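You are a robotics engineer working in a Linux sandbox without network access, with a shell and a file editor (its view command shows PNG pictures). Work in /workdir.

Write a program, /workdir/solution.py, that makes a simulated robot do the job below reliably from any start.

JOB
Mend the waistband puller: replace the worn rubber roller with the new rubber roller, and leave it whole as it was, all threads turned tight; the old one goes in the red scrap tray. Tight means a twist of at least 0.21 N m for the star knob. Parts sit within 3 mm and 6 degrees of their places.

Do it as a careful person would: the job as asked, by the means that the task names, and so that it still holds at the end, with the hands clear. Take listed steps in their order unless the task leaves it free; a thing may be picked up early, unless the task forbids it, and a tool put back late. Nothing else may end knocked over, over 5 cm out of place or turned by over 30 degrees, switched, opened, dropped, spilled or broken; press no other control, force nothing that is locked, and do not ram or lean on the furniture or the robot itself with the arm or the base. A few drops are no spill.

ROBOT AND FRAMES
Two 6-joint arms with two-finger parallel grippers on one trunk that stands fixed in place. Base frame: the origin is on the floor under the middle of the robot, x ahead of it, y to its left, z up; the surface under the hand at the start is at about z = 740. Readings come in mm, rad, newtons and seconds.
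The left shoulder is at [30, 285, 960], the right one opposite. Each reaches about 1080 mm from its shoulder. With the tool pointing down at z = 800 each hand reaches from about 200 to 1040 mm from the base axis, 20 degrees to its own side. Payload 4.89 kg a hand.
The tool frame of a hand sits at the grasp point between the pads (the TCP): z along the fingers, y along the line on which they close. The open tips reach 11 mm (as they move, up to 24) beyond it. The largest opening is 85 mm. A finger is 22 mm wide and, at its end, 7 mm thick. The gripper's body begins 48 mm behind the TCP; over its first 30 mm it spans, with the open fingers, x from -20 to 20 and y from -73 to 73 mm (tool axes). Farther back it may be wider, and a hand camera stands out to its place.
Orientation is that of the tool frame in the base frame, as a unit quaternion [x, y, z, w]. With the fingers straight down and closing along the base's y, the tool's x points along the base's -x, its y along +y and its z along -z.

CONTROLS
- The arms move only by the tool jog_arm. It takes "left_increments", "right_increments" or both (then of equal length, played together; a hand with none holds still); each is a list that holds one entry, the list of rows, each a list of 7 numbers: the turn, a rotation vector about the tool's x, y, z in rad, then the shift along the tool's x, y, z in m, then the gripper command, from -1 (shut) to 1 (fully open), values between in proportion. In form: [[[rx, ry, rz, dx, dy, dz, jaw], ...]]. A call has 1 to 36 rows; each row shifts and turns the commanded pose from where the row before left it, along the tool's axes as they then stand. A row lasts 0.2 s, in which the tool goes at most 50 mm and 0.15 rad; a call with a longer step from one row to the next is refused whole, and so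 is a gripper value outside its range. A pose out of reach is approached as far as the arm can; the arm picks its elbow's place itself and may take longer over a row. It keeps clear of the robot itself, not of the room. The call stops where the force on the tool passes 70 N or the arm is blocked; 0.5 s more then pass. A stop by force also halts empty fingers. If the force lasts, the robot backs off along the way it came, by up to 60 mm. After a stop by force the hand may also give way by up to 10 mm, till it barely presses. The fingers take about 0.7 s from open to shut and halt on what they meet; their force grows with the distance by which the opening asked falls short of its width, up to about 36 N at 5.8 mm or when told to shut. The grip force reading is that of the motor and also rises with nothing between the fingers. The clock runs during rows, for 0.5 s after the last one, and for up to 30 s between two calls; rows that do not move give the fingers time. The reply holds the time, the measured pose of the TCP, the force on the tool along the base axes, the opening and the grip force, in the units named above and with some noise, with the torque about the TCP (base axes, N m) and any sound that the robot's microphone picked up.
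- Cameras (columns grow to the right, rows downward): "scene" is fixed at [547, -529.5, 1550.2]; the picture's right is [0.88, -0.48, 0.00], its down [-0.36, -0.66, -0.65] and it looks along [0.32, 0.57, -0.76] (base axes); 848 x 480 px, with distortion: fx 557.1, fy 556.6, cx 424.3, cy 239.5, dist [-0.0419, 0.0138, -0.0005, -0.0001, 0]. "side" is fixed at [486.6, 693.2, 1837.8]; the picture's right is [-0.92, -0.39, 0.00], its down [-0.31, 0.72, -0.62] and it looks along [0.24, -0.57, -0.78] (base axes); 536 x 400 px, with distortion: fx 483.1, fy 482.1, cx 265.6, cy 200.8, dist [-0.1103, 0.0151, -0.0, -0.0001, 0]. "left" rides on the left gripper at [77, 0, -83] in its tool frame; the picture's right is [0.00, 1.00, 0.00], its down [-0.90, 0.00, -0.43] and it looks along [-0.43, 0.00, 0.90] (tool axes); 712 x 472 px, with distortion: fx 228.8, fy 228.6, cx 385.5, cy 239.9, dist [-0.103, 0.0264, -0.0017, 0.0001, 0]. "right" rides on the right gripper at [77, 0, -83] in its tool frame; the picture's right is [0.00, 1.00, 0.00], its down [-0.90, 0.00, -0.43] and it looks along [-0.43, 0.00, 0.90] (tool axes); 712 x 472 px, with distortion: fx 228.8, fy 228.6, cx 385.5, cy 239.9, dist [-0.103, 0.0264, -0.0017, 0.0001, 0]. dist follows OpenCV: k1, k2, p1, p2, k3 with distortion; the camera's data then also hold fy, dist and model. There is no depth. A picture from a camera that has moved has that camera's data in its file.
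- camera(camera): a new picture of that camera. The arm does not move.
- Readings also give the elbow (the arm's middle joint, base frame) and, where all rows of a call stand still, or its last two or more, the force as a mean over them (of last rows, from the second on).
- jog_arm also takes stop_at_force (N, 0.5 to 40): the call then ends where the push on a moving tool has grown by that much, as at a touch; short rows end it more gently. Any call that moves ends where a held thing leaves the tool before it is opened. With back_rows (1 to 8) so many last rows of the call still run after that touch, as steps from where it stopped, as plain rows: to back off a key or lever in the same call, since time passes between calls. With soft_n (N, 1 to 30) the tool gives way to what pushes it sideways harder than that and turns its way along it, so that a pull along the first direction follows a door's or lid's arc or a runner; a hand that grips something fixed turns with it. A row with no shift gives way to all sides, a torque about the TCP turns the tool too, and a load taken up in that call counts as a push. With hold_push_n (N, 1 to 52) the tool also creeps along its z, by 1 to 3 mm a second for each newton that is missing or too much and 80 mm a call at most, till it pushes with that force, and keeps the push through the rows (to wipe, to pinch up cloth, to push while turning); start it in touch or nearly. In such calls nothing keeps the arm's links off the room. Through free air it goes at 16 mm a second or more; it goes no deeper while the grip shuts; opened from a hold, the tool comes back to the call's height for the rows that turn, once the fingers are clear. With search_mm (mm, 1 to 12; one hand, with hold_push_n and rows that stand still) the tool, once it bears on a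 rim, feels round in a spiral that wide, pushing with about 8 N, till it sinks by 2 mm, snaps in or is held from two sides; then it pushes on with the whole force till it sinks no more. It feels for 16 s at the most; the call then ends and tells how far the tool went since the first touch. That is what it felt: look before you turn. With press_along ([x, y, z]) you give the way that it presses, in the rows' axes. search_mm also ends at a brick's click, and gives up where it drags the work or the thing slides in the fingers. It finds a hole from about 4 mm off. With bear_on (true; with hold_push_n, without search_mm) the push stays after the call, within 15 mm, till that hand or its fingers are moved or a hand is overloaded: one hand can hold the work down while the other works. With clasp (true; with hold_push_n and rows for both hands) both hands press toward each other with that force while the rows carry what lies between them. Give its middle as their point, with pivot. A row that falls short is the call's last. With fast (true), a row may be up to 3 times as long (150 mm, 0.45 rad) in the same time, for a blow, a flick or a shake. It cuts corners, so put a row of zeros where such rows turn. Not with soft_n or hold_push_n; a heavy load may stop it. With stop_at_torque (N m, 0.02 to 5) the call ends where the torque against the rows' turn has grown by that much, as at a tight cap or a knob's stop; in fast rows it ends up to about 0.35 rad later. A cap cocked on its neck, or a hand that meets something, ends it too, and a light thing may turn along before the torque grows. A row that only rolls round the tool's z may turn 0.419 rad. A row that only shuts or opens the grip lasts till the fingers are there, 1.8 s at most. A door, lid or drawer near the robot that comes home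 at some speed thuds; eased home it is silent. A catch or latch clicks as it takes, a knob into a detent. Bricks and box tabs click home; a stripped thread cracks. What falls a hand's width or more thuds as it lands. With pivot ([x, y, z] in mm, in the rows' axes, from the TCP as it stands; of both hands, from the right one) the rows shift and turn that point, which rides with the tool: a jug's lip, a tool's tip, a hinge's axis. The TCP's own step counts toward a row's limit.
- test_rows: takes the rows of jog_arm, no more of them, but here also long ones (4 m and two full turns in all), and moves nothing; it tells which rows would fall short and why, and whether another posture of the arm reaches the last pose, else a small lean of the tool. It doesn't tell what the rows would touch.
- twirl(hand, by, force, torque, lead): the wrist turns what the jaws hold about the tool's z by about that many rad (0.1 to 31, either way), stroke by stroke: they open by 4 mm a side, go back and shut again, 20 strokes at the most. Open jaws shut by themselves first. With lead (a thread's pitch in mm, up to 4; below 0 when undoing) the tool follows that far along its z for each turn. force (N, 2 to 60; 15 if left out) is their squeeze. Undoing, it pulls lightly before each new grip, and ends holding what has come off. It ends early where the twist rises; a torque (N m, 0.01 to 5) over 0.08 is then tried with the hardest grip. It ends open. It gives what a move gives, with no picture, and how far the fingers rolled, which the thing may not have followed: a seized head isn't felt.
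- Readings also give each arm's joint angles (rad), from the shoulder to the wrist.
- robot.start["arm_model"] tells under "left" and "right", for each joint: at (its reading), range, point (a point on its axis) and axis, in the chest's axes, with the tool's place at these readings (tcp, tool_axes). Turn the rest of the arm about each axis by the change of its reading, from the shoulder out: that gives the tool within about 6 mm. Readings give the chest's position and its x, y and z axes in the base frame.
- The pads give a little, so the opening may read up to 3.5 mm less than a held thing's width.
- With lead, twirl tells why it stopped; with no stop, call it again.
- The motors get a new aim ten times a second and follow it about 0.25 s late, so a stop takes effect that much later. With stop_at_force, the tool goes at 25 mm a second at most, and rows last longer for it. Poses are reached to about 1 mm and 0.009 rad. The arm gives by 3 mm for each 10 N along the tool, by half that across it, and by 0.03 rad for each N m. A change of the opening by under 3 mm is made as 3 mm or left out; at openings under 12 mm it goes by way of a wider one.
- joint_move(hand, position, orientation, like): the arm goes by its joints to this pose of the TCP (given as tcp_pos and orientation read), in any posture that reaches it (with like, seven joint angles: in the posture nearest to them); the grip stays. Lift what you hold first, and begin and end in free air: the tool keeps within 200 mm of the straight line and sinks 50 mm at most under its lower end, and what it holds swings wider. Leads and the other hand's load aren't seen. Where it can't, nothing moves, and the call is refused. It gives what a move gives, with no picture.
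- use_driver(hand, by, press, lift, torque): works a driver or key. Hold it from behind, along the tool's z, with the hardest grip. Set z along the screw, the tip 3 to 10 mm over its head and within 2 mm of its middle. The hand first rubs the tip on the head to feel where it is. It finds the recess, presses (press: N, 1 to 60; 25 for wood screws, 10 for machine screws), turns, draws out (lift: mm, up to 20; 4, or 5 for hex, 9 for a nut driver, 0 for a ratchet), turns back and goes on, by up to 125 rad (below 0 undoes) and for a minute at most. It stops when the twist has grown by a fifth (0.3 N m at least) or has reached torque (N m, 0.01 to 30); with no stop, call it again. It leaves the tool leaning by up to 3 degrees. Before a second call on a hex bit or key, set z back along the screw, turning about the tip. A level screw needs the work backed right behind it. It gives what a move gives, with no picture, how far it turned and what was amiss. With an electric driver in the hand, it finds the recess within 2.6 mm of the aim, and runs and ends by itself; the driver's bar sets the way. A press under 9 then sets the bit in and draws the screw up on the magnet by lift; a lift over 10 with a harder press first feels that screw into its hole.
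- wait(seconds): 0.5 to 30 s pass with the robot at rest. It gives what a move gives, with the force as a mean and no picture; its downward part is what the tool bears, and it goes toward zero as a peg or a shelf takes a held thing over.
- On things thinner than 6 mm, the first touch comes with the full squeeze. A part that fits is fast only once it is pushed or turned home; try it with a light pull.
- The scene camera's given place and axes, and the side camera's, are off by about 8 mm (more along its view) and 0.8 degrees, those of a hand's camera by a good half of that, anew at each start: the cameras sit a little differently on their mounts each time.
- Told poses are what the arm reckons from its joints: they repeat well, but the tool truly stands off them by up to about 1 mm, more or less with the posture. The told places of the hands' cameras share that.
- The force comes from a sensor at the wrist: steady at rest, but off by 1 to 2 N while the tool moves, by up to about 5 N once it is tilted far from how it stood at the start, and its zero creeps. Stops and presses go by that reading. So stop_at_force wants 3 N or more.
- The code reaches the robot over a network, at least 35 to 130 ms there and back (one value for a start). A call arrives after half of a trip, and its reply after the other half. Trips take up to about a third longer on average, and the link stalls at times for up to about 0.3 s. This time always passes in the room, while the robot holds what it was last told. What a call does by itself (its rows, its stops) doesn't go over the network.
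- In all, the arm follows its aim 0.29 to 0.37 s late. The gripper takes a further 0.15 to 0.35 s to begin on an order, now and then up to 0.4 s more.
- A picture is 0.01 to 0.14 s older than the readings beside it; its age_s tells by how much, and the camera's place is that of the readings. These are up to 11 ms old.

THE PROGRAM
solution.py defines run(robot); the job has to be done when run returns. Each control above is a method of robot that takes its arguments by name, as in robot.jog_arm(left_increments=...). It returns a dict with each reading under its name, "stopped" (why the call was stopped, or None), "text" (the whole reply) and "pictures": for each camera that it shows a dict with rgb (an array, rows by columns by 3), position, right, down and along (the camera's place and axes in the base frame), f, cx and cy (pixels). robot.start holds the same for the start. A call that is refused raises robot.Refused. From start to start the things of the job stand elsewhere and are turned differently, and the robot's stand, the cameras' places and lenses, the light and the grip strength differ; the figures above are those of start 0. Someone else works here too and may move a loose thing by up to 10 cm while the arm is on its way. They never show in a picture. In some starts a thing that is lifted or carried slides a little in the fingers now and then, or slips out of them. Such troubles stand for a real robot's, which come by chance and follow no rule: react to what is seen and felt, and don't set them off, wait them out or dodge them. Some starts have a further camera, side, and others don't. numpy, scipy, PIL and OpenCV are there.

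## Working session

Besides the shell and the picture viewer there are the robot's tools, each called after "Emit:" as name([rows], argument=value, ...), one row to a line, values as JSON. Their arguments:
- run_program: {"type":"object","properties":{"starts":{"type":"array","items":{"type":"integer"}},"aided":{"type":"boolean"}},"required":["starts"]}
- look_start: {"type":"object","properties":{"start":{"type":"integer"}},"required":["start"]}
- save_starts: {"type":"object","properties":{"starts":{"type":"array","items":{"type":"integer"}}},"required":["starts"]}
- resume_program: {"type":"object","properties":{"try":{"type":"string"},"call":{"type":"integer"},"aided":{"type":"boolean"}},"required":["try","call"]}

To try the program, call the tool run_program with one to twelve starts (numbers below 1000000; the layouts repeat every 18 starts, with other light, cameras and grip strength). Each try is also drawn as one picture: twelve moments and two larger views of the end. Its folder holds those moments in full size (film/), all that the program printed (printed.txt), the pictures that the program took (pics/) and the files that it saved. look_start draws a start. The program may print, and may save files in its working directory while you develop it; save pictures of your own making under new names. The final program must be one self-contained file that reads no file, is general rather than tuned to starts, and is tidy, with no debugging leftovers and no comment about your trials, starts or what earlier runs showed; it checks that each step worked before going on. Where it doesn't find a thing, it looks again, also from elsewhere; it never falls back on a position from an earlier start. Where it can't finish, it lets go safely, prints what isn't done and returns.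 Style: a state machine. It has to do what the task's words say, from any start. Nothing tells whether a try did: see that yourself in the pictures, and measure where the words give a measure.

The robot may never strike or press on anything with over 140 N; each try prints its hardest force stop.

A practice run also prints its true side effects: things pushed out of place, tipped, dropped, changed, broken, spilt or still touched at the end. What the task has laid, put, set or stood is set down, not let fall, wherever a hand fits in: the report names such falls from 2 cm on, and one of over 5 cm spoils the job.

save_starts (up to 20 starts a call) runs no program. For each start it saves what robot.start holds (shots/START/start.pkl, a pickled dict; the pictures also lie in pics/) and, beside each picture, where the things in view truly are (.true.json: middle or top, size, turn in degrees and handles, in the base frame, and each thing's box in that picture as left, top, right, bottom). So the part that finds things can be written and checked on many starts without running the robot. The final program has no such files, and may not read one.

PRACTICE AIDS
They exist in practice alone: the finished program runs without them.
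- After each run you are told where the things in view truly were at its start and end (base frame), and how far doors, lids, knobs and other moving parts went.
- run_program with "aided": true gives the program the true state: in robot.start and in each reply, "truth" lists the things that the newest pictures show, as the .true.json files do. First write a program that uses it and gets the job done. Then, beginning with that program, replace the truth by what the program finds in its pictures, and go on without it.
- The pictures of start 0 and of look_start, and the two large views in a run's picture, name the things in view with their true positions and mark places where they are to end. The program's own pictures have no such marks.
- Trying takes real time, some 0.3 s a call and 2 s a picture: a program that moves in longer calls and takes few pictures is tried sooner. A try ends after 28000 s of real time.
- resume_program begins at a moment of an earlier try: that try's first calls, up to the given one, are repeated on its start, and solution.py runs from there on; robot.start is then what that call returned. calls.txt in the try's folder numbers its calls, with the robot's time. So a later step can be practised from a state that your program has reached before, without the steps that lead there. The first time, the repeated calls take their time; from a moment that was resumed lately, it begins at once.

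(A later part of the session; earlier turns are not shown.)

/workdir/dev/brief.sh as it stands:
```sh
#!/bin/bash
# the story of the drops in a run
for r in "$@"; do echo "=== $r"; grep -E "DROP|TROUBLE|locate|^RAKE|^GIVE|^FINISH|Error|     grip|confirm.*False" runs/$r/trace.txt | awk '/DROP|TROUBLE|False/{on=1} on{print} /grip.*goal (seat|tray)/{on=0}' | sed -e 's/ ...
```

Emit:
run_program(starts=[100,101,102,103,104,105,106,107,108,109,110,111])

```text
start 100: the program ran to its end; ended at 1507 s after 293 calls; force stops 0; side effects: none; picture: runs/021_start100/film.png
truly, at the start (base frame, mm): new rubber roller middle [810.0, -27.0, 758.0], turned 88.0 degrees; nylon gear middle [870.0, -123.0, 806.0], turned -90.0 degrees; bearing plate middle [870.0, -100.0, 818.0], turned -90.0 degrees; star knob middle [870.0, -23.0, 832.0], turned -90.0 degrees; star knob middle [870.0, -177.0, 832.0], turned -90.0 degrees; worn rubber roller middle [870.0, -123.0, 782.0], turned -90.0 degrees; red scrap tray top [950.0, 149.0, 744.0], turned -114.0 degrees
truly, at the end (base frame, mm): new rubber roller middle [870.0, -123.0, 782.0], turned 178.0 degrees; nylon gear middle [869.0, -123.0, 806.0], turned -90.0 degrees; bearing plate middle [870.0, -99.0, 818.0], turned -90.0 degrees; star knob middle [870.0, -23.0, 832.0], turned -82.0 degrees; star knob middle [870.0, -177.0, 832.0], turned -124.0 degrees; worn rubber roller middle [949.0, 148.0, 762.0], turned -120.0 degrees; red scrap tray top [950.0, 149.0, 744.0], turned -114.0 degrees
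Done: the new roller is in, both knobs are tight, and the worn roller is in the scrap tray.

start 101: the program ran to its end; ended at 1413 s after 254 calls; force stops 0; side effects: none; picture: runs/021_start101/film.png
truly, at the start (base frame, mm): new rubber roller middle [751.0, -129.0, 758.0], turned -51.0 degrees; nylon gear middle [870.0, -123.0, 806.0], turned -90.0 degrees; bearing plate middle [870.0, -100.0, 818.0], turned -90.0 degrees; star knob middle [870.0, -23.0, 832.0], turned -90.0 degrees; star knob middle [870.0, -177.0, 832.0], turned -90.0 degrees; worn rubber roller middle [870.0, -123.0, 782.0], turned -90.0 degrees; red scrap tray top [778.0, 88.0, 744.0], turned -158.0 degrees; red scrap tray middle [778.0, 88.0, 755.0], turned -158.0 degrees
truly, at the end (base frame, mm): new rubber roller middle [870.0, -123.0, 782.0], turned 23.0 degrees; nylon gear middle [870.0, -123.0, 806.0], turned -90.0 degrees; bearing plate middle [870.0, -99.0, 818.0], turned -90.0 degrees; star knob middle [870.0, -23.0, 832.0], turned -65.0 degrees; star knob middle [870.0, -177.0, 832.0], turned -135.0 degrees; worn rubber roller middle [777.0, 87.0, 762.0], turned -120.0 degrees; red scrap tray top [778.0, 88.0, 744.0], turned -158.0 degrees
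Done: the new roller is in, both knobs are tight, and the worn roller is in the scrap tray.

start 102: the program ran to its end; ended at 1495 s after 291 calls; force stops 0; side effects: none; picture: runs/021_start102/film.png
truly, at the start (base frame, mm): new rubber roller middle [726.0, -16.0, 758.0], turned -63.0 degrees; nylon gear middle [820.0, -73.0, 806.0], turned -90.0 degrees; bearing plate middle [820.0, -50.0, 818.0], turned -90.0 degrees; star knob middle [820.0, 27.0, 832.0], turned -90.0 degrees; star knob middle [820.0, -127.0, 832.0], turned -90.0 degrees; worn rubber roller middle [820.0, -73.0, 782.0], turned -90.0 degrees; red scrap tray top [969.0, 125.0, 744.0], turned -58.0 degrees
truly, at the end (base frame, mm): new rubber roller middle [820.0, -73.0, 782.0], turned 12.0 degrees; nylon gear middle [820.0, -74.0, 806.0], turned -90.0 degrees; bearing plate middle [820.0, -50.0, 818.0], turned -90.0 degrees; star knob middle [820.0, 27.0, 832.0], turned -86.0 degrees; star knob middle [820.0, -127.0, 832.0], turned -129.0 degrees; worn rubber roller middle [957.0, 144.0, 762.0], turned -30.0 degrees; red scrap tray top [969.0, 125.0, 744.0], turned -58.0 degrees
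set_down: the right arm stopped on its way (stopped in row 16 (right hand): the held thing left the tool; the commanded pose is now the measured one)
Done: the new roller is in, both knobs are tight, and the worn roller is in the scrap tray.

start 103: the program ran to its end; ended at 1459 s after 285 calls; force stops 0; side effects: none; picture: runs/021_start103/film.png
truly, at the start (base frame, mm): new rubber roller middle [711.0, -286.0, 758.0], turned 159.0 degrees; nylon gear middle [870.0, -123.0, 806.0], turned -90.0 degrees; bearing plate middle [870.0, -100.0, 818.0], turned -90.0 degrees; star knob middle [870.0, -23.0, 832.0], turned -90.0 degrees; star knob middle [870.0, -177.0, 832.0], turned -90.0 degrees; worn rubber roller middle [870.0, -123.0, 782.0], turned -90.0 degrees; red scrap tray top [841.0, 207.0, 744.0], turned -85.0 degrees; red scrap tray middle [841.0, 207.0, 755.0], turned -85.0 degrees
truly, at the end (base frame, mm): new rubber roller middle [870.0, -123.0, 782.0], turned -111.0 degrees; nylon gear middle [869.0, -124.0, 806.0], turned -90.0 degrees; bearing plate middle [870.0, -101.0, 818.0], turned -90.0 degrees; star knob middle [870.0, -23.0, 832.0], turned -83.0 degrees; star knob middle [870.0, -177.0, 832.0], turned -136.0 degrees; worn rubber roller middle [832.0, 207.0, 762.0], turned -150.0 degrees; red scrap tray top [841.0, 207.0, 744.0], turned -85.0 degrees
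take: the fingers missed the new roller
Done: the new roller is in, both knobs are tight, and the worn roller is in the scrap tray.

start 104: the program ran to its end; ended at 1416 s after 263 calls; force stops 0; side effects: none; picture: runs/021_start104/film.png
truly, at the start (base frame, mm): new rubber roller middle [982.0, 101.0, 758.0], turned 176.0 degrees; nylon gear middle [870.0, 77.0, 806.0], turned -90.0 degrees; bearing plate middle [870.0, 100.0, 818.0], turned -90.0 degrees; star knob middle [870.0, 177.0, 832.0], turned -90.0 degrees; star knob middle [870.0, 23.0, 832.0], turned -90.0 degrees; worn rubber roller middle [870.0, 77.0, 782.0], turned -90.0 degrees; red scrap tray top [817.0, 262.0, 744.0], turned -137.0 degrees; red scrap tray middle [817.0, 262.0, 755.0], turned -137.0 degrees
truly, at the end (base frame, mm): new rubber roller middle [870.0, 77.0, 782.0], turned 146.0 degrees; nylon gear middle [870.0, 76.0, 806.0], turned -90.0 degrees; bearing plate middle [871.0, 100.0, 818.0], turned -90.0 degrees; star knob middle [870.0, 177.0, 832.0], turned -68.0 degrees; star knob middle [870.0, 23.0, 832.0], turned -126.0 degrees; worn rubber roller middle [818.0, 264.0, 762.0], turned 0.0 degrees; red scrap tray top [817.0, 262.0, 744.0], turned -137.0 degrees; red scrap tray middle [817.0, 262.0, 755.0], turned -137.0 degrees
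Done: the new roller is in, both knobs are tight, and the worn roller is in the scrap tray.

start 105: the program ran to its end; ended at 1897 s after 427 calls; force stops 0; side effects: none; picture: runs/021_start105/film.png
truly, at the start (base frame, mm): new rubber roller middle [763.0, -256.0, 758.0], turned 7.0 degrees; nylon gear middle [820.0, 27.0, 806.0], turned -90.0 degrees; bearing plate middle [820.0, 50.0, 818.0], turned -90.0 degrees; star knob middle [820.0, 127.0, 832.0], turned -90.0 degrees; star knob middle [820.0, -27.0, 832.0], turned -90.0 degrees; worn rubber roller middle [820.0, 27.0, 782.0], turned -90.0 degrees; red scrap tray top [858.0, 281.0, 744.0], turned -121.0 degrees; red scrap tray middle [858.0, 281.0, 755.0], turned -121.0 degrees
truly, at the end (base frame, mm): new rubber roller middle [820.0, 27.0, 782.0], turned 98.0 degrees; nylon gear middle [821.0, 26.0, 806.0], turned -90.0 degrees; bearing plate middle [820.0, 50.0, 818.0], turned -90.0 degrees; star knob middle [820.0, 127.0, 832.0], turned -63.0 degrees; star knob middle [820.0, -27.0, 832.0], turned -124.0 degrees; worn rubber roller middle [859.0, 282.0, 762.0], turned 0.0 degrees; red scrap tray top [859.0, 281.0, 744.0], turned -121.0 degrees
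Done: the new roller is in, both knobs are tight, and the worn roller is in the scrap tray.

start 106: the program ran to its end; ended at 1541 s after 294 calls; force stops 0; side effects: none; picture: runs/021_start106/film.png
truly, at the start (base frame, mm): new rubber roller middle [771.0, -264.0, 758.0], turned -45.0 degrees; nylon gear middle [820.0, -73.0, 806.0], turned -90.0 degrees; bearing plate middle [820.0, -50.0, 818.0], turned -90.0 degrees; star knob middle [820.0, 27.0, 832.0], turned -90.0 degrees; star knob middle [820.0, -127.0, 832.0], turned -90.0 degrees; worn rubber roller middle [820.0, -73.0, 782.0], turned -90.0 degrees; red scrap tray top [822.0, 259.0, 744.0], turned -77.0 degrees; red scrap tray middle [822.0, 259.0, 755.0], turned -77.0 degrees
truly, at the end (base frame, mm): new rubber roller middle [821.0, -73.0, 782.0], turned 47.0 degrees; nylon gear middle [820.0, -74.0, 806.0], turned -90.0 degrees; bearing plate middle [821.0, -51.0, 818.0], turned -90.0 degrees; star knob middle [820.0, 27.0, 832.0], turned -82.0 degrees; star knob middle [820.0, -127.0, 832.0], turned -136.0 degrees; worn rubber roller middle [823.0, 258.0, 762.0], turned 0.0 degrees; red scrap tray top [823.0, 259.0, 744.0], turned -77.0 degrees
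lift: the right arm stopped on its way (stopped in row 14 (right hand): the held thing left the tool; the commanded pose is now the measured one)
Done: the new roller is in, both knobs are tight, and the worn roller is in the scrap tray.

start 107: the program ran to its end; ended at 1539 s after 290 calls; force stops 0; side effects: none; picture: runs/021_start107/film.png
truly, at the start (base frame, mm): new rubber roller middle [818.0, -172.0, 758.0], turned 141.0 degrees; nylon gear middle [820.0, -23.0, 806.0], turned -90.0 degrees; bearing plate middle [820.0, 0.0, 818.0], turned -90.0 degrees; star knob middle [820.0, 77.0, 832.0], turned -90.0 degrees; star knob middle [820.0, -77.0, 832.0], turned -90.0 degrees; worn rubber roller middle [820.0, -23.0, 782.0], turned -90.0 degrees; red scrap tray top [838.0, 292.0, 744.0], turned -90.0 degrees; red scrap tray middle [838.0, 292.0, 755.0], turned -90.0 degrees
truly, at the end (base frame, mm): new rubber roller middle [820.0, -24.0, 782.0], turned -129.0 degrees; nylon gear middle [820.0, -24.0, 806.0], turned -90.0 degrees; bearing plate middle [820.0, 1.0, 818.0], turned -90.0 degrees; star knob middle [820.0, 77.0, 832.0], turned -75.0 degrees; star knob middle [820.0, -77.0, 832.0], turned -145.0 degrees; worn rubber roller middle [838.0, 292.0, 762.0], turned 0.0 degrees; red scrap tray top [838.0, 292.0, 744.0], turned -90.0 degrees
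Done: the new roller is in, both knobs are tight, and the worn roller is in the scrap tray.

start 108: the program ran to its end; ended at 1578 s after 329 calls; force stops 0; side effects: none; picture: runs/021_start108/film.png
truly, at the start (base frame, mm): new rubber roller middle [847.0, -292.0, 758.0], turned 43.0 degrees; nylon gear middle [870.0, -123.0, 806.0], turned -90.0 degrees; bearing plate middle [870.0, -100.0, 818.0], turned -90.0 degrees; star knob middle [870.0, -23.0, 832.0], turned -90.0 degrees; star knob middle [870.0, -177.0, 832.0], turned -90.0 degrees; worn rubber roller middle [870.0, -123.0, 782.0], turned -90.0 degrees; red scrap tray top [860.0, 213.0, 744.0], turned -105.0 degrees
truly, at the end (base frame, mm): new rubber roller middle [871.0, -123.0, 782.0], turned 133.0 degrees; nylon gear middle [870.0, -124.0, 806.0], turned -90.0 degrees; bearing plate middle [870.0, -100.0, 818.0], turned -90.0 degrees; star knob middle [870.0, -23.0, 832.0], turned -114.0 degrees; star knob middle [870.0, -177.0, 832.0], turned -118.0 degrees; worn rubber roller middle [845.0, 192.0, 762.0], turned -150.0 degrees; red scrap tray top [861.0, 213.0, 744.0], turned -105.0 degrees
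take: the fingers missed the first star knob
Done: the new roller is in, both knobs are tight, and the worn roller is in the scrap tray.

start 109: the program ran to its end; ended at 1418 s after 272 calls; force stops 0; side effects: none; picture: runs/021_start109/film.png
truly, at the start (base frame, mm): new rubber roller middle [919.0, -241.0, 758.0], turned -71.0 degrees; nylon gear middle [870.0, -123.0, 806.0], turned -90.0 degrees; bearing plate middle [870.0, -100.0, 818.0], turned -90.0 degrees; star knob middle [870.0, -23.0, 832.0], turned -90.0 degrees; star knob middle [870.0, -177.0, 832.0], turned -90.0 degrees; worn rubber roller middle [870.0, -123.0, 782.0], turned -90.0 degrees; red scrap tray top [844.0, 148.0, 744.0], turned -112.0 degrees
truly, at the end (base frame, mm): new rubber roller middle [871.0, -123.0, 782.0], turned 34.0 degrees; nylon gear middle [870.0, -123.0, 806.0], turned -90.0 degrees; bearing plate middle [870.0, -99.0, 818.0], turned -90.0 degrees; star knob middle [870.0, -23.0, 832.0], turned -81.0 degrees; star knob middle [870.0, -177.0, 832.0], turned -131.0 degrees; worn rubber roller middle [844.0, 149.0, 762.0], turned -150.0 degrees; red scrap tray top [844.0, 148.0, 744.0], turned -112.0 degrees
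Done: the new roller is in, both knobs are tight, and the worn roller is in the scrap tray.

start 110: the program ran to its end; ended at 1494 s after 286 calls; force stops 0; side effects: none; picture: runs/021_start110/film.png
truly, at the start (base frame, mm): new rubber roller middle [720.0, -196.0, 758.0], turned 79.0 degrees; nylon gear middle [820.0, -23.0, 806.0], turned -90.0 degrees; bearing plate middle [820.0, 0.0, 818.0], turned -90.0 degrees; star knob middle [820.0, 77.0, 832.0], turned -90.0 degrees; star knob middle [820.0, -77.0, 832.0], turned -90.0 degrees; worn rubber roller middle [820.0, -23.0, 782.0], turned -90.0 degrees; red scrap tray top [851.0, 300.0, 744.0], turned -63.0 degrees
truly, at the end (base frame, mm): new rubber roller middle [820.0, -24.0, 782.0], turned 20.0 degrees; nylon gear middle [820.0, -24.0, 806.0], turned -90.0 degrees; bearing plate middle [821.0, 0.0, 818.0], turned -90.0 degrees; star knob middle [820.0, 77.0, 832.0], turned -90.0 degrees; star knob middle [820.0, -77.0, 832.0], turned -71.0 degrees; worn rubber roller middle [850.0, 300.0, 762.0], turned 0.0 degrees; red scrap tray top [851.0, 300.0, 744.0], turned -63.0 degrees
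take: the fingers missed the second star knob
Done: the new roller is in, both knobs are tight, and the worn roller is in the scrap tray.

start 111: the program ran to its end; ended at 1496 s after 285 calls; force stops 0; side effects: none; picture: runs/021_start111/film.png
truly, at the start (base frame, mm): new rubber roller middle [940.0, -20.0, 758.0], turned 136.0 degrees; nylon gear middle [870.0, 77.0, 806.0], turned -90.0 degrees; bearing plate middle [870.0, 100.0, 818.0], turned -90.0 degrees; star knob middle [870.0, 177.0, 832.0], turned -90.0 degrees; star knob middle [870.0, 23.0, 832.0], turned -90.0 degrees; worn rubber roller middle [870.0, 77.0, 782.0], turned -90.0 degrees; red scrap tray top [841.0, 352.0, 744.0], turned -70.0 degrees; red scrap tray middle [841.0, 352.0, 755.0], turned -70.0 degrees
truly, at the end (base frame, mm): new rubber roller middle [870.0, 76.0, 782.0], turned 53.0 degrees; nylon gear middle [870.0, 76.0, 806.0], turned -88.0 degrees; bearing plate middle [870.0, 100.0, 818.0], turned -90.0 degrees; star knob middle [870.0, 177.0, 832.0], turned -68.0 degrees; star knob middle [870.0, 23.0, 832.0], turned -95.0 degrees; worn rubber roller middle [841.0, 352.0, 762.0], turned 0.0 degrees; red scrap tray top [841.0, 352.0, 744.0], turned -70.0 degrees; red scrap tray middle [841.0, 352.0, 755.0], turned -70.0 degrees
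take: the fingers missed the new roller
Done: the new roller is in, both knobs are tight, and the worn roller is in the scrap tray.
```

```bash
cd /workdir && ls && cat build.sh && wc -l src/* && dev/brief.sh 021_start105 021_start108 021_start103 2>&1 | cut -c1-220 | head -150
```

```text
build.sh
data
dev
pics
runs
shots
solution.py
src
start0
v
#!/bin/bash
# build.sh [dev]
cd /workdir
cat src/*.py > solution.py
if [ "$1" = dev ]; then
  echo; python3 - >> solution.py <<'P'
import re
s=open('/workdir/src/60_job.py').read()
defs=set(re.findall(r'    def (\w+)\(self\):',s))
st=sorted(n for n in defs if re.search(r'(return|else|state =) self\.%s\b(?![(.])'%n,s))
print('\n_STATES =',st)
P
  cat dev/hook.py >> solution.py
  [ -n "$2" ] && cat $2 >> solution.py
fi
python3 -c "import solution; print(getattr(solution,'_STATES',''))"; wc -l solution.py
  143 src/10_head.py
  127 src/20_shapes.py
  390 src/30_vision.py
  173 src/40_arm.py
  450 src/50_bench.py
  506 src/60_job.py
 1789 total
=== 021_start105
=== 021_start108
 TROUBLE the fingers missed the first knob
 locate first knob 0.96 table [731. 41. 749.] lean 0/None true [] 
 grip right yaw 30 tilt 0.00 open 49 goal seat 
=== 021_start103
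 TROUBLE the fingers missed the new roller
 locate new roller 0.94 table [ 774. -332. 758.] lean 0/None true [] 
 grip right yaw -0 tilt 0.00 open 64 goal seat 
```

View /workdir/runs/021_start105/film.png

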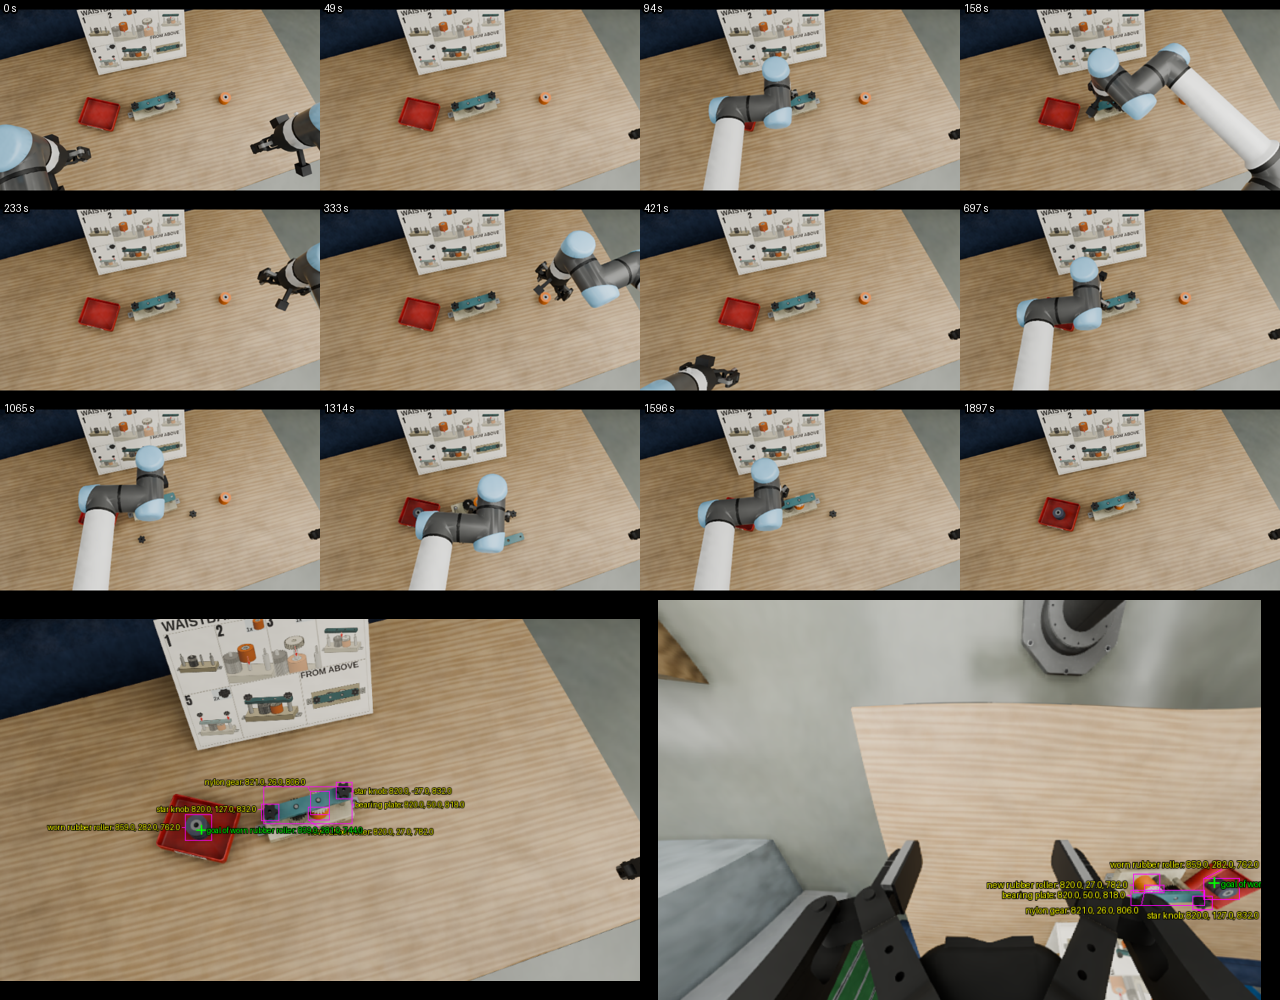

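```bash
cd /workdir && ls runs/021_start105 runs/021_start105/* | head -40; f=$(find runs/021_start105 -name trace.txt); cut -c1-200 $f | head -90
```

```text
runs/021_start105/calls.txt
runs/021_start105/film.png
runs/021_start105/log0.pkl
runs/021_start105/log1.pkl
runs/021_start105/log2.pkl
runs/021_start105/printed.txt
runs/021_start105/solution.py
runs/021_start105/trace.txt

runs/021_start105:
calls.txt
film
film.png
log0.pkl
log1.pkl
log2.pkl
pics
printed.txt
solution.py
trace.txt

runs/021_start105/film:
00_0s.png
01_49s.png
02_94s.png
03_158s.png
04_233s.png
05_333s.png
06_421s.png
07_697s.png
08_1065s.png
09_1314s.png
10_1596s.png
11_1897s.png

runs/021_start105/pics:
000_left.json
000_left.png
000_right.json
000_right.png
SURVEY t=0 #0  -> None
     #2 picture 0
     #4 picture 1
GAUGE t=6 #4  -> None
     #7 picture 2
     #9 picture 3
     #12 picture 4
     #15 picture 5
     #18 picture 6
     #20 picture 7
     #23 picture 8
     #25 picture 9
     #28 jog_arm l {'stop_at_force': 4} [820.1, 94.2, 847.1] F [0.1, -0.5, 1.1] Tz 0.03 open 0.0 stopped in row 17 (left hand): touch
     spot scrap tray True table (array([859.4, 282.8, 754.9]), 'lean 0') match 1.00
     spot new roller False lost False match 0.66
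     table 739.9 puller [820.1  50.5 739.9] -89.93 card (array([1038.7,   37.6,  872.4]), -4) [('new roller', 'lost', None), ('scrap tray', 'table', array([859.4, 282.8, 754.9]))]
CHOOSE t=95 #29  -> None
SEARCH t=95 #29  -> None
     #32 picture 10
     #34 picture 11
     #37 picture 12
     #39 picture 13
     locate new roller 0.44 table [ 764. -256.  758.] lean 0/None true [] cpu 4
     #48 picture 14
     #50 picture 15
     #53 picture 16
     #56 picture 17
     locate new roller 0.58 table [ 763. -255.  758.] lean 0/None true [] cpu 2
     #59 picture 18
     #64 picture 19
     #66 picture 20
     #68 picture 21
     #70 picture 22
     locate new roller 0.65 table [ 765. -256.  758.] lean 0/None true [] cpu 4
     #73 picture 23
     #75 picture 24
     #77 picture 25
     #79 picture 26
     #81 picture 27
     locate new roller 0.72 table [ 764. -256.  758.] lean 0/None true [] cpu 4
     #84 picture 28
     #86 picture 29
     #89 picture 30
     #91 picture 31
     locate new roller 0.46 astray [ 766. -253.  759.] lean 162/-123 true [] cpu 5
     #98 picture 32
     #100 picture 33
     #103 picture 34
     #106 picture 35
     locate new roller 0.59 table [ 763. -255.  758.] lean 0/None true [] cpu 2
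CHOOSE t=319 #106  -> None
SEARCH t=319 #106  -> None
     #108 picture 36
     #113 picture 37
     #116 picture 38
     #119 picture 39
     locate new roller 0.67 table [ 764. -256.  757.] lean 0/None true [] cpu 4
     #127 picture 40
     #129 picture 41
     #132 picture 42
     #134 picture 43
     locate new roller 0.61 table [ 764. -256.  758.] lean 0/None true [] cpu 2
     #138 picture 44
     #140 picture 45
     #142 picture 46
     #144 picture 47
     #146 picture 48
     locate new roller 0.65 table [ 765. -256.  758.] lean 0/None true [] cpu 5
     #151 picture 49
     #153 picture 50
     #155 picture 51
     #157 picture 52
     #159 picture 53
     locate new roller 0.67 table [ 764. -256.  758.] lean 0/None true [] cpu 4
     #162 picture 54
     #164 picture 55
     #167 picture 56
     #169 picture 57
     locate new roller 0.46 table [ 764. -256.  758.] lean 0/None true [] cpu 3
     #172 picture 58
     #176 picture 59
     #179 picture 60
     #182 picture 61
     locate new roller 0.62 table [ 764. -255.  758.] lean 0/None true [] cpu 3
CHOOSE t=536 #182  -> None
PLAN t=536 #182 first star knob -> table
     grip left yaw -15 tilt 0.00 open 49 goal table cpu 0.2
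APPROACH t=536 #182 first star knob -> table
     #185 picture 62
     confirm first star knob seat True match 0.96
```

```bash
cd /workdir && cat src/10_head.py src/60_job.py
```

```text
"""Mend the waistband puller: swap its worn rubber roller for the new one.

The puller is taken apart from the top (two star knobs, bearing plate, nylon gear, worn roller)
and put together again in the reverse order. Every part goes through the same states:

    choose -> plan -> approach -> take -> [unscrew] -> lift -> carry
           -> set_down or insert -> [screw -> test_tight] -> release -> verify

A state that finds something amiss raises Trouble; the machine then frees the hand, searches for
the part and plans anew. A part that has fallen is picked up as it lies and stood on the table first.
Lengths are in mm, angles in rad, forces in N, all in the base frame.
"""
from dataclasses import dataclass, replace
from functools import cache, cached_property
from itertools import product

import cv2
import numpy as np
from scipy.optimize import least_squares
from scipy.spatial.transform import Rotation

UP = np.array([0.0, 0.0, 1.0])
TABLE_GUESS = 740.0

# The puller: distances from its middle along the plate, and heights over the table.
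SHAFT_AT, STUD_AT = 23.5, 77.0
BASE_TOP, ROLLER_TOP, POST_TOP, PLATE_TOP, KNOB_TOP = 24.0, 60.0, 73.0, 83.0, 102.0
SHAFT_TOP, STUD_TOP = 83.5, 93.0
THREAD_PITCH, THREAD_TURNS = 1.0, 6.0
TIGHTEN_TO = 0.32  # N m, half as much again as counts as tight

TRAVEL_HEIGHT = 142.0  # of the TCP over the table, so that a held part clears the knobs
EMPTY_SPEED, LOADED_SPEED = 160.0, 60.0  # mm/s


class Trouble(Exception):
    """A step did not work out as it should."""


def turn(vector):
    return Rotation.from_rotvec(vector).as_matrix()


def about_z(angle):
    c, s = np.cos(angle), np.sin(angle)
    return np.array([[c, -s, 0.0], [s, c, 0.0], [0.0, 0.0, 1.0]])


def about_y(angle):
    c, s = np.cos(angle), np.sin(angle)
    return np.array([[c, 0.0, s], [0.0, 1.0, 0.0], [-s, 0.0, c]])


def onto(direction, other):
    """The least turn that brings one direction onto the other."""
    axis = np.cross(direction, other)
    sine = np.linalg.norm(axis)
    return turn(axis * np.arctan2(sine, np.dot(direction, other)) / max(sine, 1e-9))


def wrap(angle, period=2 * np.pi):
    return (angle + period / 2) % period - period / 2


def heading(vector):
    return float(np.arctan2(vector[1], vector[0]))


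def apart(a, b):
    """The distance between two points as seen from above."""
    return float(np.hypot(a[0] - b[0], a[1] - b[1]))


@dataclass(frozen=True)
class Place:
    """Where a thing is: its middle and its axes (as columns)."""
    pos: np.ndarray
    axes: np.ndarray

    @staticmethod
    def level(pos, yaw):
        return Place(np.array(pos, float), about_z(yaw))

    @property
    def yaw(self):
        return wrap(heading(self.axes[:, 1]) - np.pi / 2)

    @property
    def lean(self):
        return float(np.arccos(np.clip(self.axes[2, 2], -1, 1)))

    def points(self, local):
        return self.pos + np.asarray(local, float) @ self.axes.T

    def then(self, local):
        """The place that is given relative to this one."""
        return Place(self.points(local.pos), self.axes @ local.axes)

    def shifted(self, shift):
        return Place(self.pos + shift, self.axes)

    def flipped(self):
        return Place(self.pos, self.axes @ about_y(np.pi))

    def spun_like(self, other, period):
        """The same place, turned about its own z by whole periods so as to be most like the other."""
        if not period:
            return self
        spin = heading(other.axes[:, 0] @ self.axes)
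        return Place(self.pos, self.axes @ about_z(spin - wrap(spin, period)))

    def local(self, other):
        """The other place, relative to this one."""
        return Place((other.pos - self.pos) @ self.axes, self.axes.T @ other.axes)


@dataclass(frozen=True)
class Pose:
    """A hand pose with a level closing line. The camera faces yaw; the fingers lean that way by tilt."""
    pos: np.ndarray
    yaw: float = 0.0
    tilt: float = 0.0

    @property
    def place(self):
        return Place(self.pos, about_z(self.yaw) @ about_y(np.pi - self.tilt))

    def shifted(self, shift):
        return replace(self, pos=self.pos + shift)

    def at_height(self, z):
        return self.shifted(UP * (z - self.pos[2]))

    def is_over(self, other):
        """Whether this pose is much like the other, but for its height."""
        return (apart(self.pos, other.pos) < 12 and abs(wrap(self.yaw - other.yaw)) < 0.3
                and abs(self.tilt - other.tilt) < 0.1)

    def toward(self, other, share):
        return Pose(self.pos + share * (other.pos - self.pos), self.yaw + share * (other.yaw - self.yaw),
                    self.tilt + share * (other.tilt - self.tilt))


# ------------------------------------------------------------------------------- the state machine

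class Job:
    """Each state is a method that does one step and returns the next state."""
    MOST_STEPS, MOST_TROUBLES = 500, 20

    def __init__(self, robot):
        self.robot, self.bench = robot, Bench()
        self.arms = [Arm(robot, "left"), Arm(robot, "right")]
        self.far_views = []                       # from the survey
        self.part = self.goal = self.grip = None  # the move in hand
        self.hold = None                          # the part's place in the tool frame
        self.put_pose = None                      # the hand's pose when the part is at its goal
        self.awry = False                         # the part may not stand true, or not the right way up
        self.doubted = None                       # where a part was not made out from above
        self.troubles = self.misses = 0
        self.inspected = False

    def work(self):
        state, steps = self.survey, 0
        while state:
            steps += 1
            if steps > self.MOST_STEPS or self.troubles > self.MOST_TROUBLES:
                state = self.give_up
            try:
                state = state()
            except (Trouble, self.robot.Refused) as trouble:
                print(f"{state.__name__}: {trouble}")
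                self.troubles += 1
                state = None if state == self.give_up else self.recover

    # ---- getting about

    @property
    def travel_height(self):
        return self.bench.table + TRAVEL_HEIGHT

    def is_clear(self, arm, poses, margin):
        """Whether the hand, and what it holds, can go straight from each pose to the next."""
        points = hand_points(round(arm.opening))
        if self.hold and arm is self.arm:
            points = np.vstack([points, self.hold.points(self.part.kind.corners)])
        columns = self.bench.obstacles()
        poses = [arm.unwound(pose) for pose in poses]
        for start, end in zip(poses, poses[1:]):
            count = int(np.linalg.norm(end.pos - start.pos) / 15 + abs(end.yaw - start.yaw) / 0.15) + 2
            for pose in (start.toward(end, share) for share in np.linspace(0, 1, count)):
                if arm.posture(pose).spare < 0 or clearance(pose.place.points(points), columns) < margin:
                    return False
        return True

    def travel(self, arm, pose):
        """Brings a hand to a pose over the table, with the other arm out of the way."""
        for other in self.arms:
            if other is not arm and apart(other.aim.pos, other.home.pos) > 5:
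                self.travel_alone(other, other.home)
        self.travel_alone(arm, pose)

    def travel_alone(self, arm, pose):
        """Goes straight, or else draws back first so as to get round the card."""
        start, loaded = arm.pose, self.hold and arm is self.arm
        routes = [[pose]] + [[start.shifted((-back, 0, 0)), pose.shifted((-back, 0, 0)), pose]
                             for back in (50, 100, 180)]
        if loaded:
            routes.insert(0, self.sidestep(start, pose) + self.sidestep(pose, start) + [pose])
        clear = (route for margin in (20, 8, 2) for route in routes
                 if not self.bench.puller or self.is_clear(arm, [start] + route, margin))
        for step in next(clear, routes[-1]):
            arm.go(step, LOADED_SPEED if loaded else EMPTY_SPEED)

    def sidestep(self, pose, other):
        """For a pose over the puller, the one beside it: a part is not carried along over the pins."""
        puller = self.bench.puller
        here, there = ((end.pos - puller.pos) @ puller.axes for end in (pose, other))
        if abs(here[0]) > 115 or abs(here[1]) > 40 or apart(here, there) < 100:
            return []
        side = np.sign(there[1] if abs(there[1]) > 60 else -puller.axes[0, 1])
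        return [pose.shifted(puller.axes[:, 1] * (85 * side - here[1]))]

    def lookouts(self):
        """Arms and poses from which the hands' cameras take in the whole table."""
        return [(arm, Pose(np.array([x, y * arm.sign, self.bench.table + z]), yaw * arm.sign, tilt))
                for x, y, z, yaw, tilt in ((560, 170, 290, 0, 0.5), (600, 60, 330, 0, 0.3), (620, 330, 280, -0.5, 0.3),
                                           (680, 330, 280, 0.7, 0.2), (560, 170, 280, 0, 0))
                for arm in self.arms]

    def poses_round(self, arm, point, beyond=-40, least_back=0):
        """Poses from which a hand's camera sees that point from four sides; other ones after each trouble.

        The TCP is that far beyond the point as the camera faces, and is drawn back toward the shoulder as need be.
        """
        swing, change = heading(point - arm.shoulder), 0.35 * ((self.troubles + 1) % 3 - 1)
        for side, height in ((0, 175), (-1.45, 190), (1.45, 190), (2.7 * arm.sign, 210)):
            yaw = swing + side + (change if abs(side) < 2 else 0.0)
            for back in range(least_back, 300, 10):
                pose = Pose(point - about_z(swing)[:, 0] * back + about_z(yaw)[:, 0] * beyond, yaw)
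                pose = pose.at_height(self.bench.table + height)
                if arm.spare(pose) > 15 and self.is_clear(arm, [pose, pose], 30):
                    yield pose
                    break

    def tours(self, place):
        """For each arm, the nearer one first, the stops from which to look at that place."""
        arms = sorted(self.arms, key=lambda arm: apart(arm.shoulder, place.pos))
        tours = [[(arm, pose) for pose in self.poses_round(arm, place.pos)] for arm in arms]
        return [tour for tour in tours if len(tour) > 1]

    def look_from(self, arm, pose):
        self.travel(arm, pose)
        self.arm = arm
        arm.set_opening(85)
        return arm.look()

    # ---- finding things

    def survey(self):
        """Finds the puller and the card from afar."""
        bench, views = self.bench, []
        for arm, pose in self.lookouts():
            arm.go(pose)
            views.append(arm.look())
            if len(views) % 2:
                continue
            match, plate = best(find(view, PLATE, bench.table + POST_TOP, view.free()) for view in views)
            if match > 0.5:
                bench.set_puller(Place.level((*plate.pos[:2], bench.table), plate.yaw))
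                hidden = [body for _, body in bench.bodies()]
                match, card = best(find_card(view, bench.table, view.free(hidden)) for view in views)
                bench.card = card if match > 0.4 else None
            if bench.card:
                break
            for other in self.arms:
                other.go(other.home)
        if not bench.puller:
            print("survey: the puller is nowhere to be seen")
            return self.give_up
        self.far_views = views
        return self.gauge

    def gauge(self):
        """Looks at the puller from all sides with each hand, to place it and to learn how the cameras sit."""
        bench, views = self.bench, list(self.far_views)
        for arm in sorted(self.arms, key=lambda arm: -apart(arm.shoulder, bench.puller.pos)):
            poses = self.poses_round(arm, bench.puller.pos, beyond=40, least_back=50)
            views += [self.look_from(arm, pose) for pose in poses]
        self.calibrate(views)
        self.feel_table()
        self.calibrate(views)
        bench.orient_puller(views)
        if bench.card:
            bench.refit_card(views)
        bench.overviews = self.far_views
        for thing in (bench.tray, bench.new):
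            bench.spot(thing, views)
        return self.choose

    def calibrate(self, views):
        bench = self.bench
        for arm in sorted(self.arms, key=lambda arm: arm is self.arm):
            guess = Place.level((*bench.puller.pos[:2], bench.table), bench.puller.yaw)
            puller = calibrate([view for view in views if view.arm is arm], guess)
            if not puller:
                raise Trouble(f"the views of the {arm.side} hand do not agree on the puller")
            bench.set_puller(puller)

    def feel_table(self):
        """Learns the table's height by a light touch on the bearing plate."""
        bench, arm = self.bench, self.arm
        poses = [Pose(bench.puller.points((along, 0, TRAVEL_HEIGHT)), bench.puller.yaw + side)
                 for along in (-44, 44) for side in (-np.pi / 2, np.pi / 2)]
        pose = max(poses, key=lambda pose: min(arm.spare(pose), 20) - abs(arm.posture(pose).roll))
        self.travel(arm, pose)
        arm.set_opening(0)
        touched = arm.feel(bench.table + PLATE_TOP + tip_reach(0) - 15, force=4, speed=12)
        table = arm.height - tip_reach(0) - PLATE_TOP
        arm.go(pose)
        if not touched or abs(table - bench.table) > 15:
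            raise Trouble("the bearing plate is not where it was seen")
        bench.table = table

    def search(self):
        """Looks for what is lost: round where it was last, over the whole table, and round the puller."""
        bench = self.bench
        thing = next(thing for thing in bench.things if thing.where == "lost")
        last, match, found = thing.place or bench.puller, 0.0, None
        near = self.tours(last)
        wide = [[stop for stop in self.lookouts() if stop[0] is arm] for arm in self.arms]
        for count, tour in enumerate(near + wide + self.tours(bench.puller)):
            views = [self.look_from(arm, pose) for arm, pose in tour]
            if thing is bench.tray:
                if bench.spot(thing, views):
                    return self.choose
                continue
            match, found = best([(match, found), bench.locate(thing, views)])
            if match > (0.72 if count else 0.82):
                break
        else:
            self.troubles += 3
        if match < 0.5:
            print(f"search: the {thing.name} is nowhere to be seen")
            return self.give_up
        thing.note(*found)
        thing.vouched = np.linalg.norm(thing.place.pos - last.pos) < 4
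        if apart(thing.place.pos, last.pos) > 120:  # too far off to be sure: look again round the new place
            thing.where = "lost"
        elif not thing.vouched:
            bench.recheck(views, thing)
        return self.choose

    # ---- deciding

    def choose(self):
        """Picks the next move from how things stand."""
        bench = self.bench
        if any(thing.where == "lost" for thing in bench.things):
            return self.search
        fallen = [part for part in bench.unfitted() if part.is_awry or part.where == "tray"]
        if fallen:
            self.part, self.goal = fallen[0], "table"
        elif bench.worn.where == "seat":
            from_the_top = (*bench.knobs, bench.plate, bench.gear, bench.worn)
            self.part = next(part for part in from_the_top if part.where == "seat")
            self.goal = "tray" if self.part is bench.worn else "table"
        elif bench.worn.where != "tray":
            self.part, self.goal = bench.worn, "tray"
        else:
            self.part, self.goal = next(iter(bench.unfitted()), None), "seat"
        self.misses = 0
        return self.plan if self.part else self.finish if self.inspected else self.inspect

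    def plan(self):
        """Picks a grip. If none serves for the whole move, the part goes to a better place on the table first."""
        planner = Planner(self.bench, self.arms, self.part)
        self.grip = planner.grip_for(self.goal, self.arm)
        if not self.grip and self.goal != "table":
            self.goal = "table"
            self.grip = planner.grip_for(self.goal, self.arm)
        self.awry = self.part.is_awry
        return self.approach if self.grip else self.rake

    # ---- moving a part

    def rake(self):
        """Draws a loose part that the fingers cannot get round into the open."""
        part = self.part
        raking = part.where != "seat" and Planner(self.bench, self.arms, part).raking()
        if not raking:
            print(f"rake: there is no way to move the {part.name}")
            return self.give_up
        self.arm, pose, way = raking
        self.travel(self.arm, pose.at_height(self.travel_height))
        self.arm.set_opening(0)
        part.where = "lost"
        self.troubles += 1
        if self.arm.feel(pose.pos[2] - 6, force=4):
            self.arm.drag(way, push=6)
        self.arm.feel(self.travel_height, force=15)
        return self.choose

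    def approach(self):
        """Brings the hand over the part and looks whether it is still there, unless a search has just shown so."""
        bench, part = self.bench, self.part
        expected, course, doubted, self.doubted = part.place, part.course, self.doubted, None
        view = self.look_from(self.grip.arm, self.grip.pose(part).at_height(self.travel_height))
        if part.where == "astray" or (doubted and apart(doubted.pos, expected.pos) < 4):
            return self.take
        if not bench.confirm(part, view, part.where, expected):
            part.where, self.doubted = "lost", expected
            return self.choose
        twist = 0.0 if course is None else wrap(part.course - course, np.pi)
        if bench.notice(view, part) or apart(part.place.pos, expected.pos) > 4 or abs(twist) > 0.08:
            return self.choose
        self.grip = replace(self.grip, yaw=self.grip.yaw + twist)
        return self.take

    def take(self):
        """Comes down round the part and shuts the fingers."""
        arm, part = self.arm, self.part
        pose, seated = self.grip.pose(part), part.where == "seat"
        part.where = "lost"
        self.bench.missed.append(pose)
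        arm.set_opening(self.grip.opening)
        arm.go(pose.at_height(self.travel_height - 5))
        if arm.feel(pose.pos[2]):
            if arm.height > pose.pos[2] + 3:
                raise Trouble(f"something is in the way of the fingers at the {part.name}")
            arm.feel(arm.height + 1)
        arm.set_opening(0)
        if not self.holds():
            raise Trouble(f"the fingers missed the {part.name}")
        part.where, part.vouched = "hand", False
        self.bench.missed.clear()
        self.settle_hold()
        if seated and not part.gauge:
            for same in (part, self.bench.new) if part is self.bench.worn else (part,):
                same.seat, same.gauge = Place.level((*part.place.pos[:2], part.seat.pos[2]), part.place.yaw), arm
        if seated and part.kind is KNOB:
            return self.screw if self.goal == "seat" and self.is_down() else self.unscrew
        return self.lift

    def holds(self):
        return self.arm.read("grip_force") > 10 and abs(self.arm.opening - self.grip.span) < 6

    def is_down(self):
        return self.part.place.pos[2] < self.part.seat.pos[2] + 3.5

    def settle_hold(self):
        """Looks how a part sits that was just gripped; the pads have drawn it into their middle and square to them."""
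        part, hold = self.part, self.arm.place.local(self.part.place)
        line = hold.axes[:, 1 if part.kind is PLATE else 2]
        square = (0, 1, 0) if abs(line[1]) > 0.6 else (1, 0, 1)
        self.hold = right_way_up(part.kind, Place(hold.pos * (1, 0, 1), onto(line, line * square) @ hold.axes))
        view = self.arm.look()
        sharp, hold = fit_hold(view, part.kind, self.hold, ASKEW if self.awry else SETTLED)
        if sharp > 0.5:
            self.hold = hold
        part.place = view.tool.then(self.hold)

    def track_hold(self, view):
        """Looks whether the part has slid between the pads. Tells whether it could be made out."""
        kind = self.part.kind
        _, sharp = view.shows(kind, view.tool.then(self.hold), view.free(margin=3))
        for spread in (SUNK, ASKEW):
            if sharp < 0.8:
                sharper, hold = fit_hold(view, kind, self.hold, spread, sinks=range(-6, 25, 2))
                if sharper > max(sharp + 0.2, 0.55):
                    sharp, self.hold = sharper, hold
        self.part.place = view.tool.then(self.hold)
        return sharp > 0.35

    def unscrew(self):
        """Runs the knob off its stud; lifting it then shows whether it is free."""
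        arm, rolled = self.arm, 0.0
        for _ in range(8):
            more, why = arm.twirl(by=-31, force=30, lead=-THREAD_PITCH)
            rolled += more
            if "come off" in why or rolled > 2 * np.pi * (THREAD_TURNS + 3):
                break
        arm.set_opening(0)
        return self.lift

    def lift(self):
        """Draws the part straight up, off its pin or off the table."""
        if not self.holds():
            raise Trouble(f"the {self.part.name} is not between the fingers")
        if self.arm.feel(self.travel_height, force=15 if self.part.kind is KNOB else 40):
            raise Trouble(f"the {self.part.name} does not come free")
        return self.carry

    def carry(self):
        """Brings the part over its goal, and works out the hand's pose there from how it then sits in the fingers."""
        bench, arm, part, looked = self.bench, self.arm, self.part, False
        for _ in range(6):
            if not self.holds():
                raise Trouble(f"the {part.name} has slipped out")
            _, self.put_pose = Planner(bench, self.arms, part).put(self.grip, self.hold, self.goal)
            if not self.put_pose:
                self.goal = "table"
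            elif looked and arm.pose.is_over(self.put_pose):
                return self.insert if self.goal == "seat" else self.set_down
            else:
                self.travel(arm, self.put_pose.at_height(self.travel_height))
                looked = self.holds()
                if looked:
                    self.look_ahead()
        raise Trouble(f"there is no place to put the {part.name}")

    def look_ahead(self):
        """Checks the hold and the goal. If either is in doubt, the part goes on the table for now."""
        bench, tray, view = self.bench, self.bench.tray, self.arm.look()
        if not self.track_hold(view) and self.goal == "seat":
            self.goal = "table"
        if self.goal == "tray" and not (bench.confirm(tray, view, "table", tray.place) or bench.spot(tray, [view])):
            tray.where, self.goal = "lost", "table"
        bench.notice(view, tray if self.goal == "tray" else None)

    def set_down(self):
        """Lowers the part until the table or the tray takes its weight."""
        arm, pose = self.arm, self.put_pose
        arm.go(pose.at_height(self.travel_height - 5))
        touched = arm.feel(pose.pos[2] - 10, force=4)
        if not self.holds():
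            raise Trouble(f"the {self.part.name} has slipped out")
        if arm.height > pose.pos[2] + 4:
            self.track_hold(arm.look())
            foot = self.part.place.points(self.part.kind.corners)[:, 2].min()
            if foot > self.bench.table + TRAY_FLOOR + 4:
                self.bench.blocked.append(self.part.place.pos)
                raise Trouble(f"something is in the way under the {self.part.name}")
        if not touched:
            raise Trouble(f"there is nothing under the {self.part.name}")
        return self.release

    def insert(self):
        """Lowers the part onto its pin. Where it lands on the pin's top, it feels round for the way in."""
        arm, part = self.arm, self.part
        goal = self.put_pose.place.then(self.hold)
        arm.go(self.put_pose.shifted(UP * (part.pin_top + 10 - goal.pos[2] + part.kind.height / 2)), speed=50)
        for push in (10, 14, 25, None):
            arm.feel(self.put_pose.pos[2] - 3, force=6)
            if not self.holds():
                raise Trouble(f"the {part.name} has slipped out")
            self.track_hold(arm.look())
            if apart(part.place.pos, goal.pos) < 5 and abs(part.place.pos[2] - goal.pos[2]) < 2.2:
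                return self.screw if part.kind is KNOB else self.release
            if push:
                arm.find_hole(push, 4)
        raise Trouble(f"the {part.name} did not go home on its pin")

    def screw(self):
        """Runs the knob down until it is tight."""
        for _ in range(6):
            _, why = self.arm.twirl(by=31, force=30, lead=THREAD_PITCH, torque=TIGHTEN_TO)
            if "rose to the torque" in why:
                return self.test_tight
        raise Trouble(f"the {self.part.name} does not draw tight")

    def test_tight(self):
        """Tries the knob once more: it has to bear the twist without turning, and to be down on the plate."""
        rolled, why = self.arm.twirl(by=31, force=30, lead=THREAD_PITCH, torque=TIGHTEN_TO)
        if rolled > 0.5 or "rose to the torque" not in why:
            return self.screw
        self.track_hold(self.arm.look())
        if not self.is_down():
            print(f"test_tight: the {self.part.name} has jammed on its way down")
            self.troubles += 1
            return self.unscrew
        return self.release

    def release(self):
        arm, part = self.arm, self.part
        part.where, part.place, self.hold = "lost", arm.place.then(self.hold), None
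        part.fitted = self.goal == "seat"
        arm.set_opening(self.grip.opening)
        arm.take_aim()
        if arm.feel(self.travel_height, force=10):
            raise Trouble("the hand is caught on something")
        return self.verify

    def verify(self):
        """Looks whether the part stands where it was put. One that had fallen is left to a search from all sides."""
        bench, part = self.bench, self.part
        self.arm.set_opening(85)
        if not self.awry:
            expected = part.seat if self.goal == "seat" else bench.resting(part.kind, part.place, self.goal)
            bench.confirm(part, self.arm.look(), self.goal, expected)
        return self.choose

    # ---- when something is amiss, and at the end

    def recover(self):
        """Frees the hand. A part that it still holds is tried once more, then put on the table, and at last let go."""
        for arm in self.arms:
            arm.take_aim()
        if not self.bench.overviews:
            return self.gauge if self.far_views else self.survey
        if self.hold:
            self.misses += 1
            if self.misses < 4 and self.holds() and not self.arm.feel(self.travel_height, force=15):
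                if self.misses > 1:
                    self.goal, self.awry = "table", True
                return self.carry
        self.let_go()
        return self.choose

    def let_go(self):
        """Sets what the hand holds down on whatever is under it, and lifts the hand clear."""
        arm, part = self.arm, self.part
        if self.hold:
            if self.holds():
                arm.feel(self.bench.table, force=4)
            part.where, part.place, self.hold = "lost", arm.place.then(self.hold), None
        if self.grip and arm.opening < self.grip.opening:
            arm.set_opening(self.grip.opening)
        if arm.height < self.travel_height - 1:
            arm.feel(self.travel_height, force=15)

    def inspect(self):
        """A last look at the scrap tray, which has been out of sight for a while."""
        bench = self.bench
        view = self.look_from(*(self.tours(bench.tray.place) + [self.lookouts()])[0][0])
        for thing in (bench.tray, bench.worn):
            if not bench.confirm(thing, view, thing.where, thing.place):
                thing.where = "lost"
        self.inspected = True
        return self.choose

    def finish(self):
        for arm in self.arms:
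            self.travel_alone(arm, arm.home)
        print("Done: the new roller is in, both knobs are tight, and the worn roller is in the scrap tray.")

    def give_up(self):
        """Says what is left, lets go safely and draws the arms back."""
        left = [f"fit the {part.name}" for part in self.bench.unfitted()]
        if self.bench.worn.where != "tray":
            left.insert(0, "put the worn roller in the scrap tray")
        print("Not done:", ", ".join(left) or "the last check")
        self.let_go()
        for arm in self.arms:
            self.travel_alone(arm, arm.home)


def run(robot):
    Job(robot).work()
```

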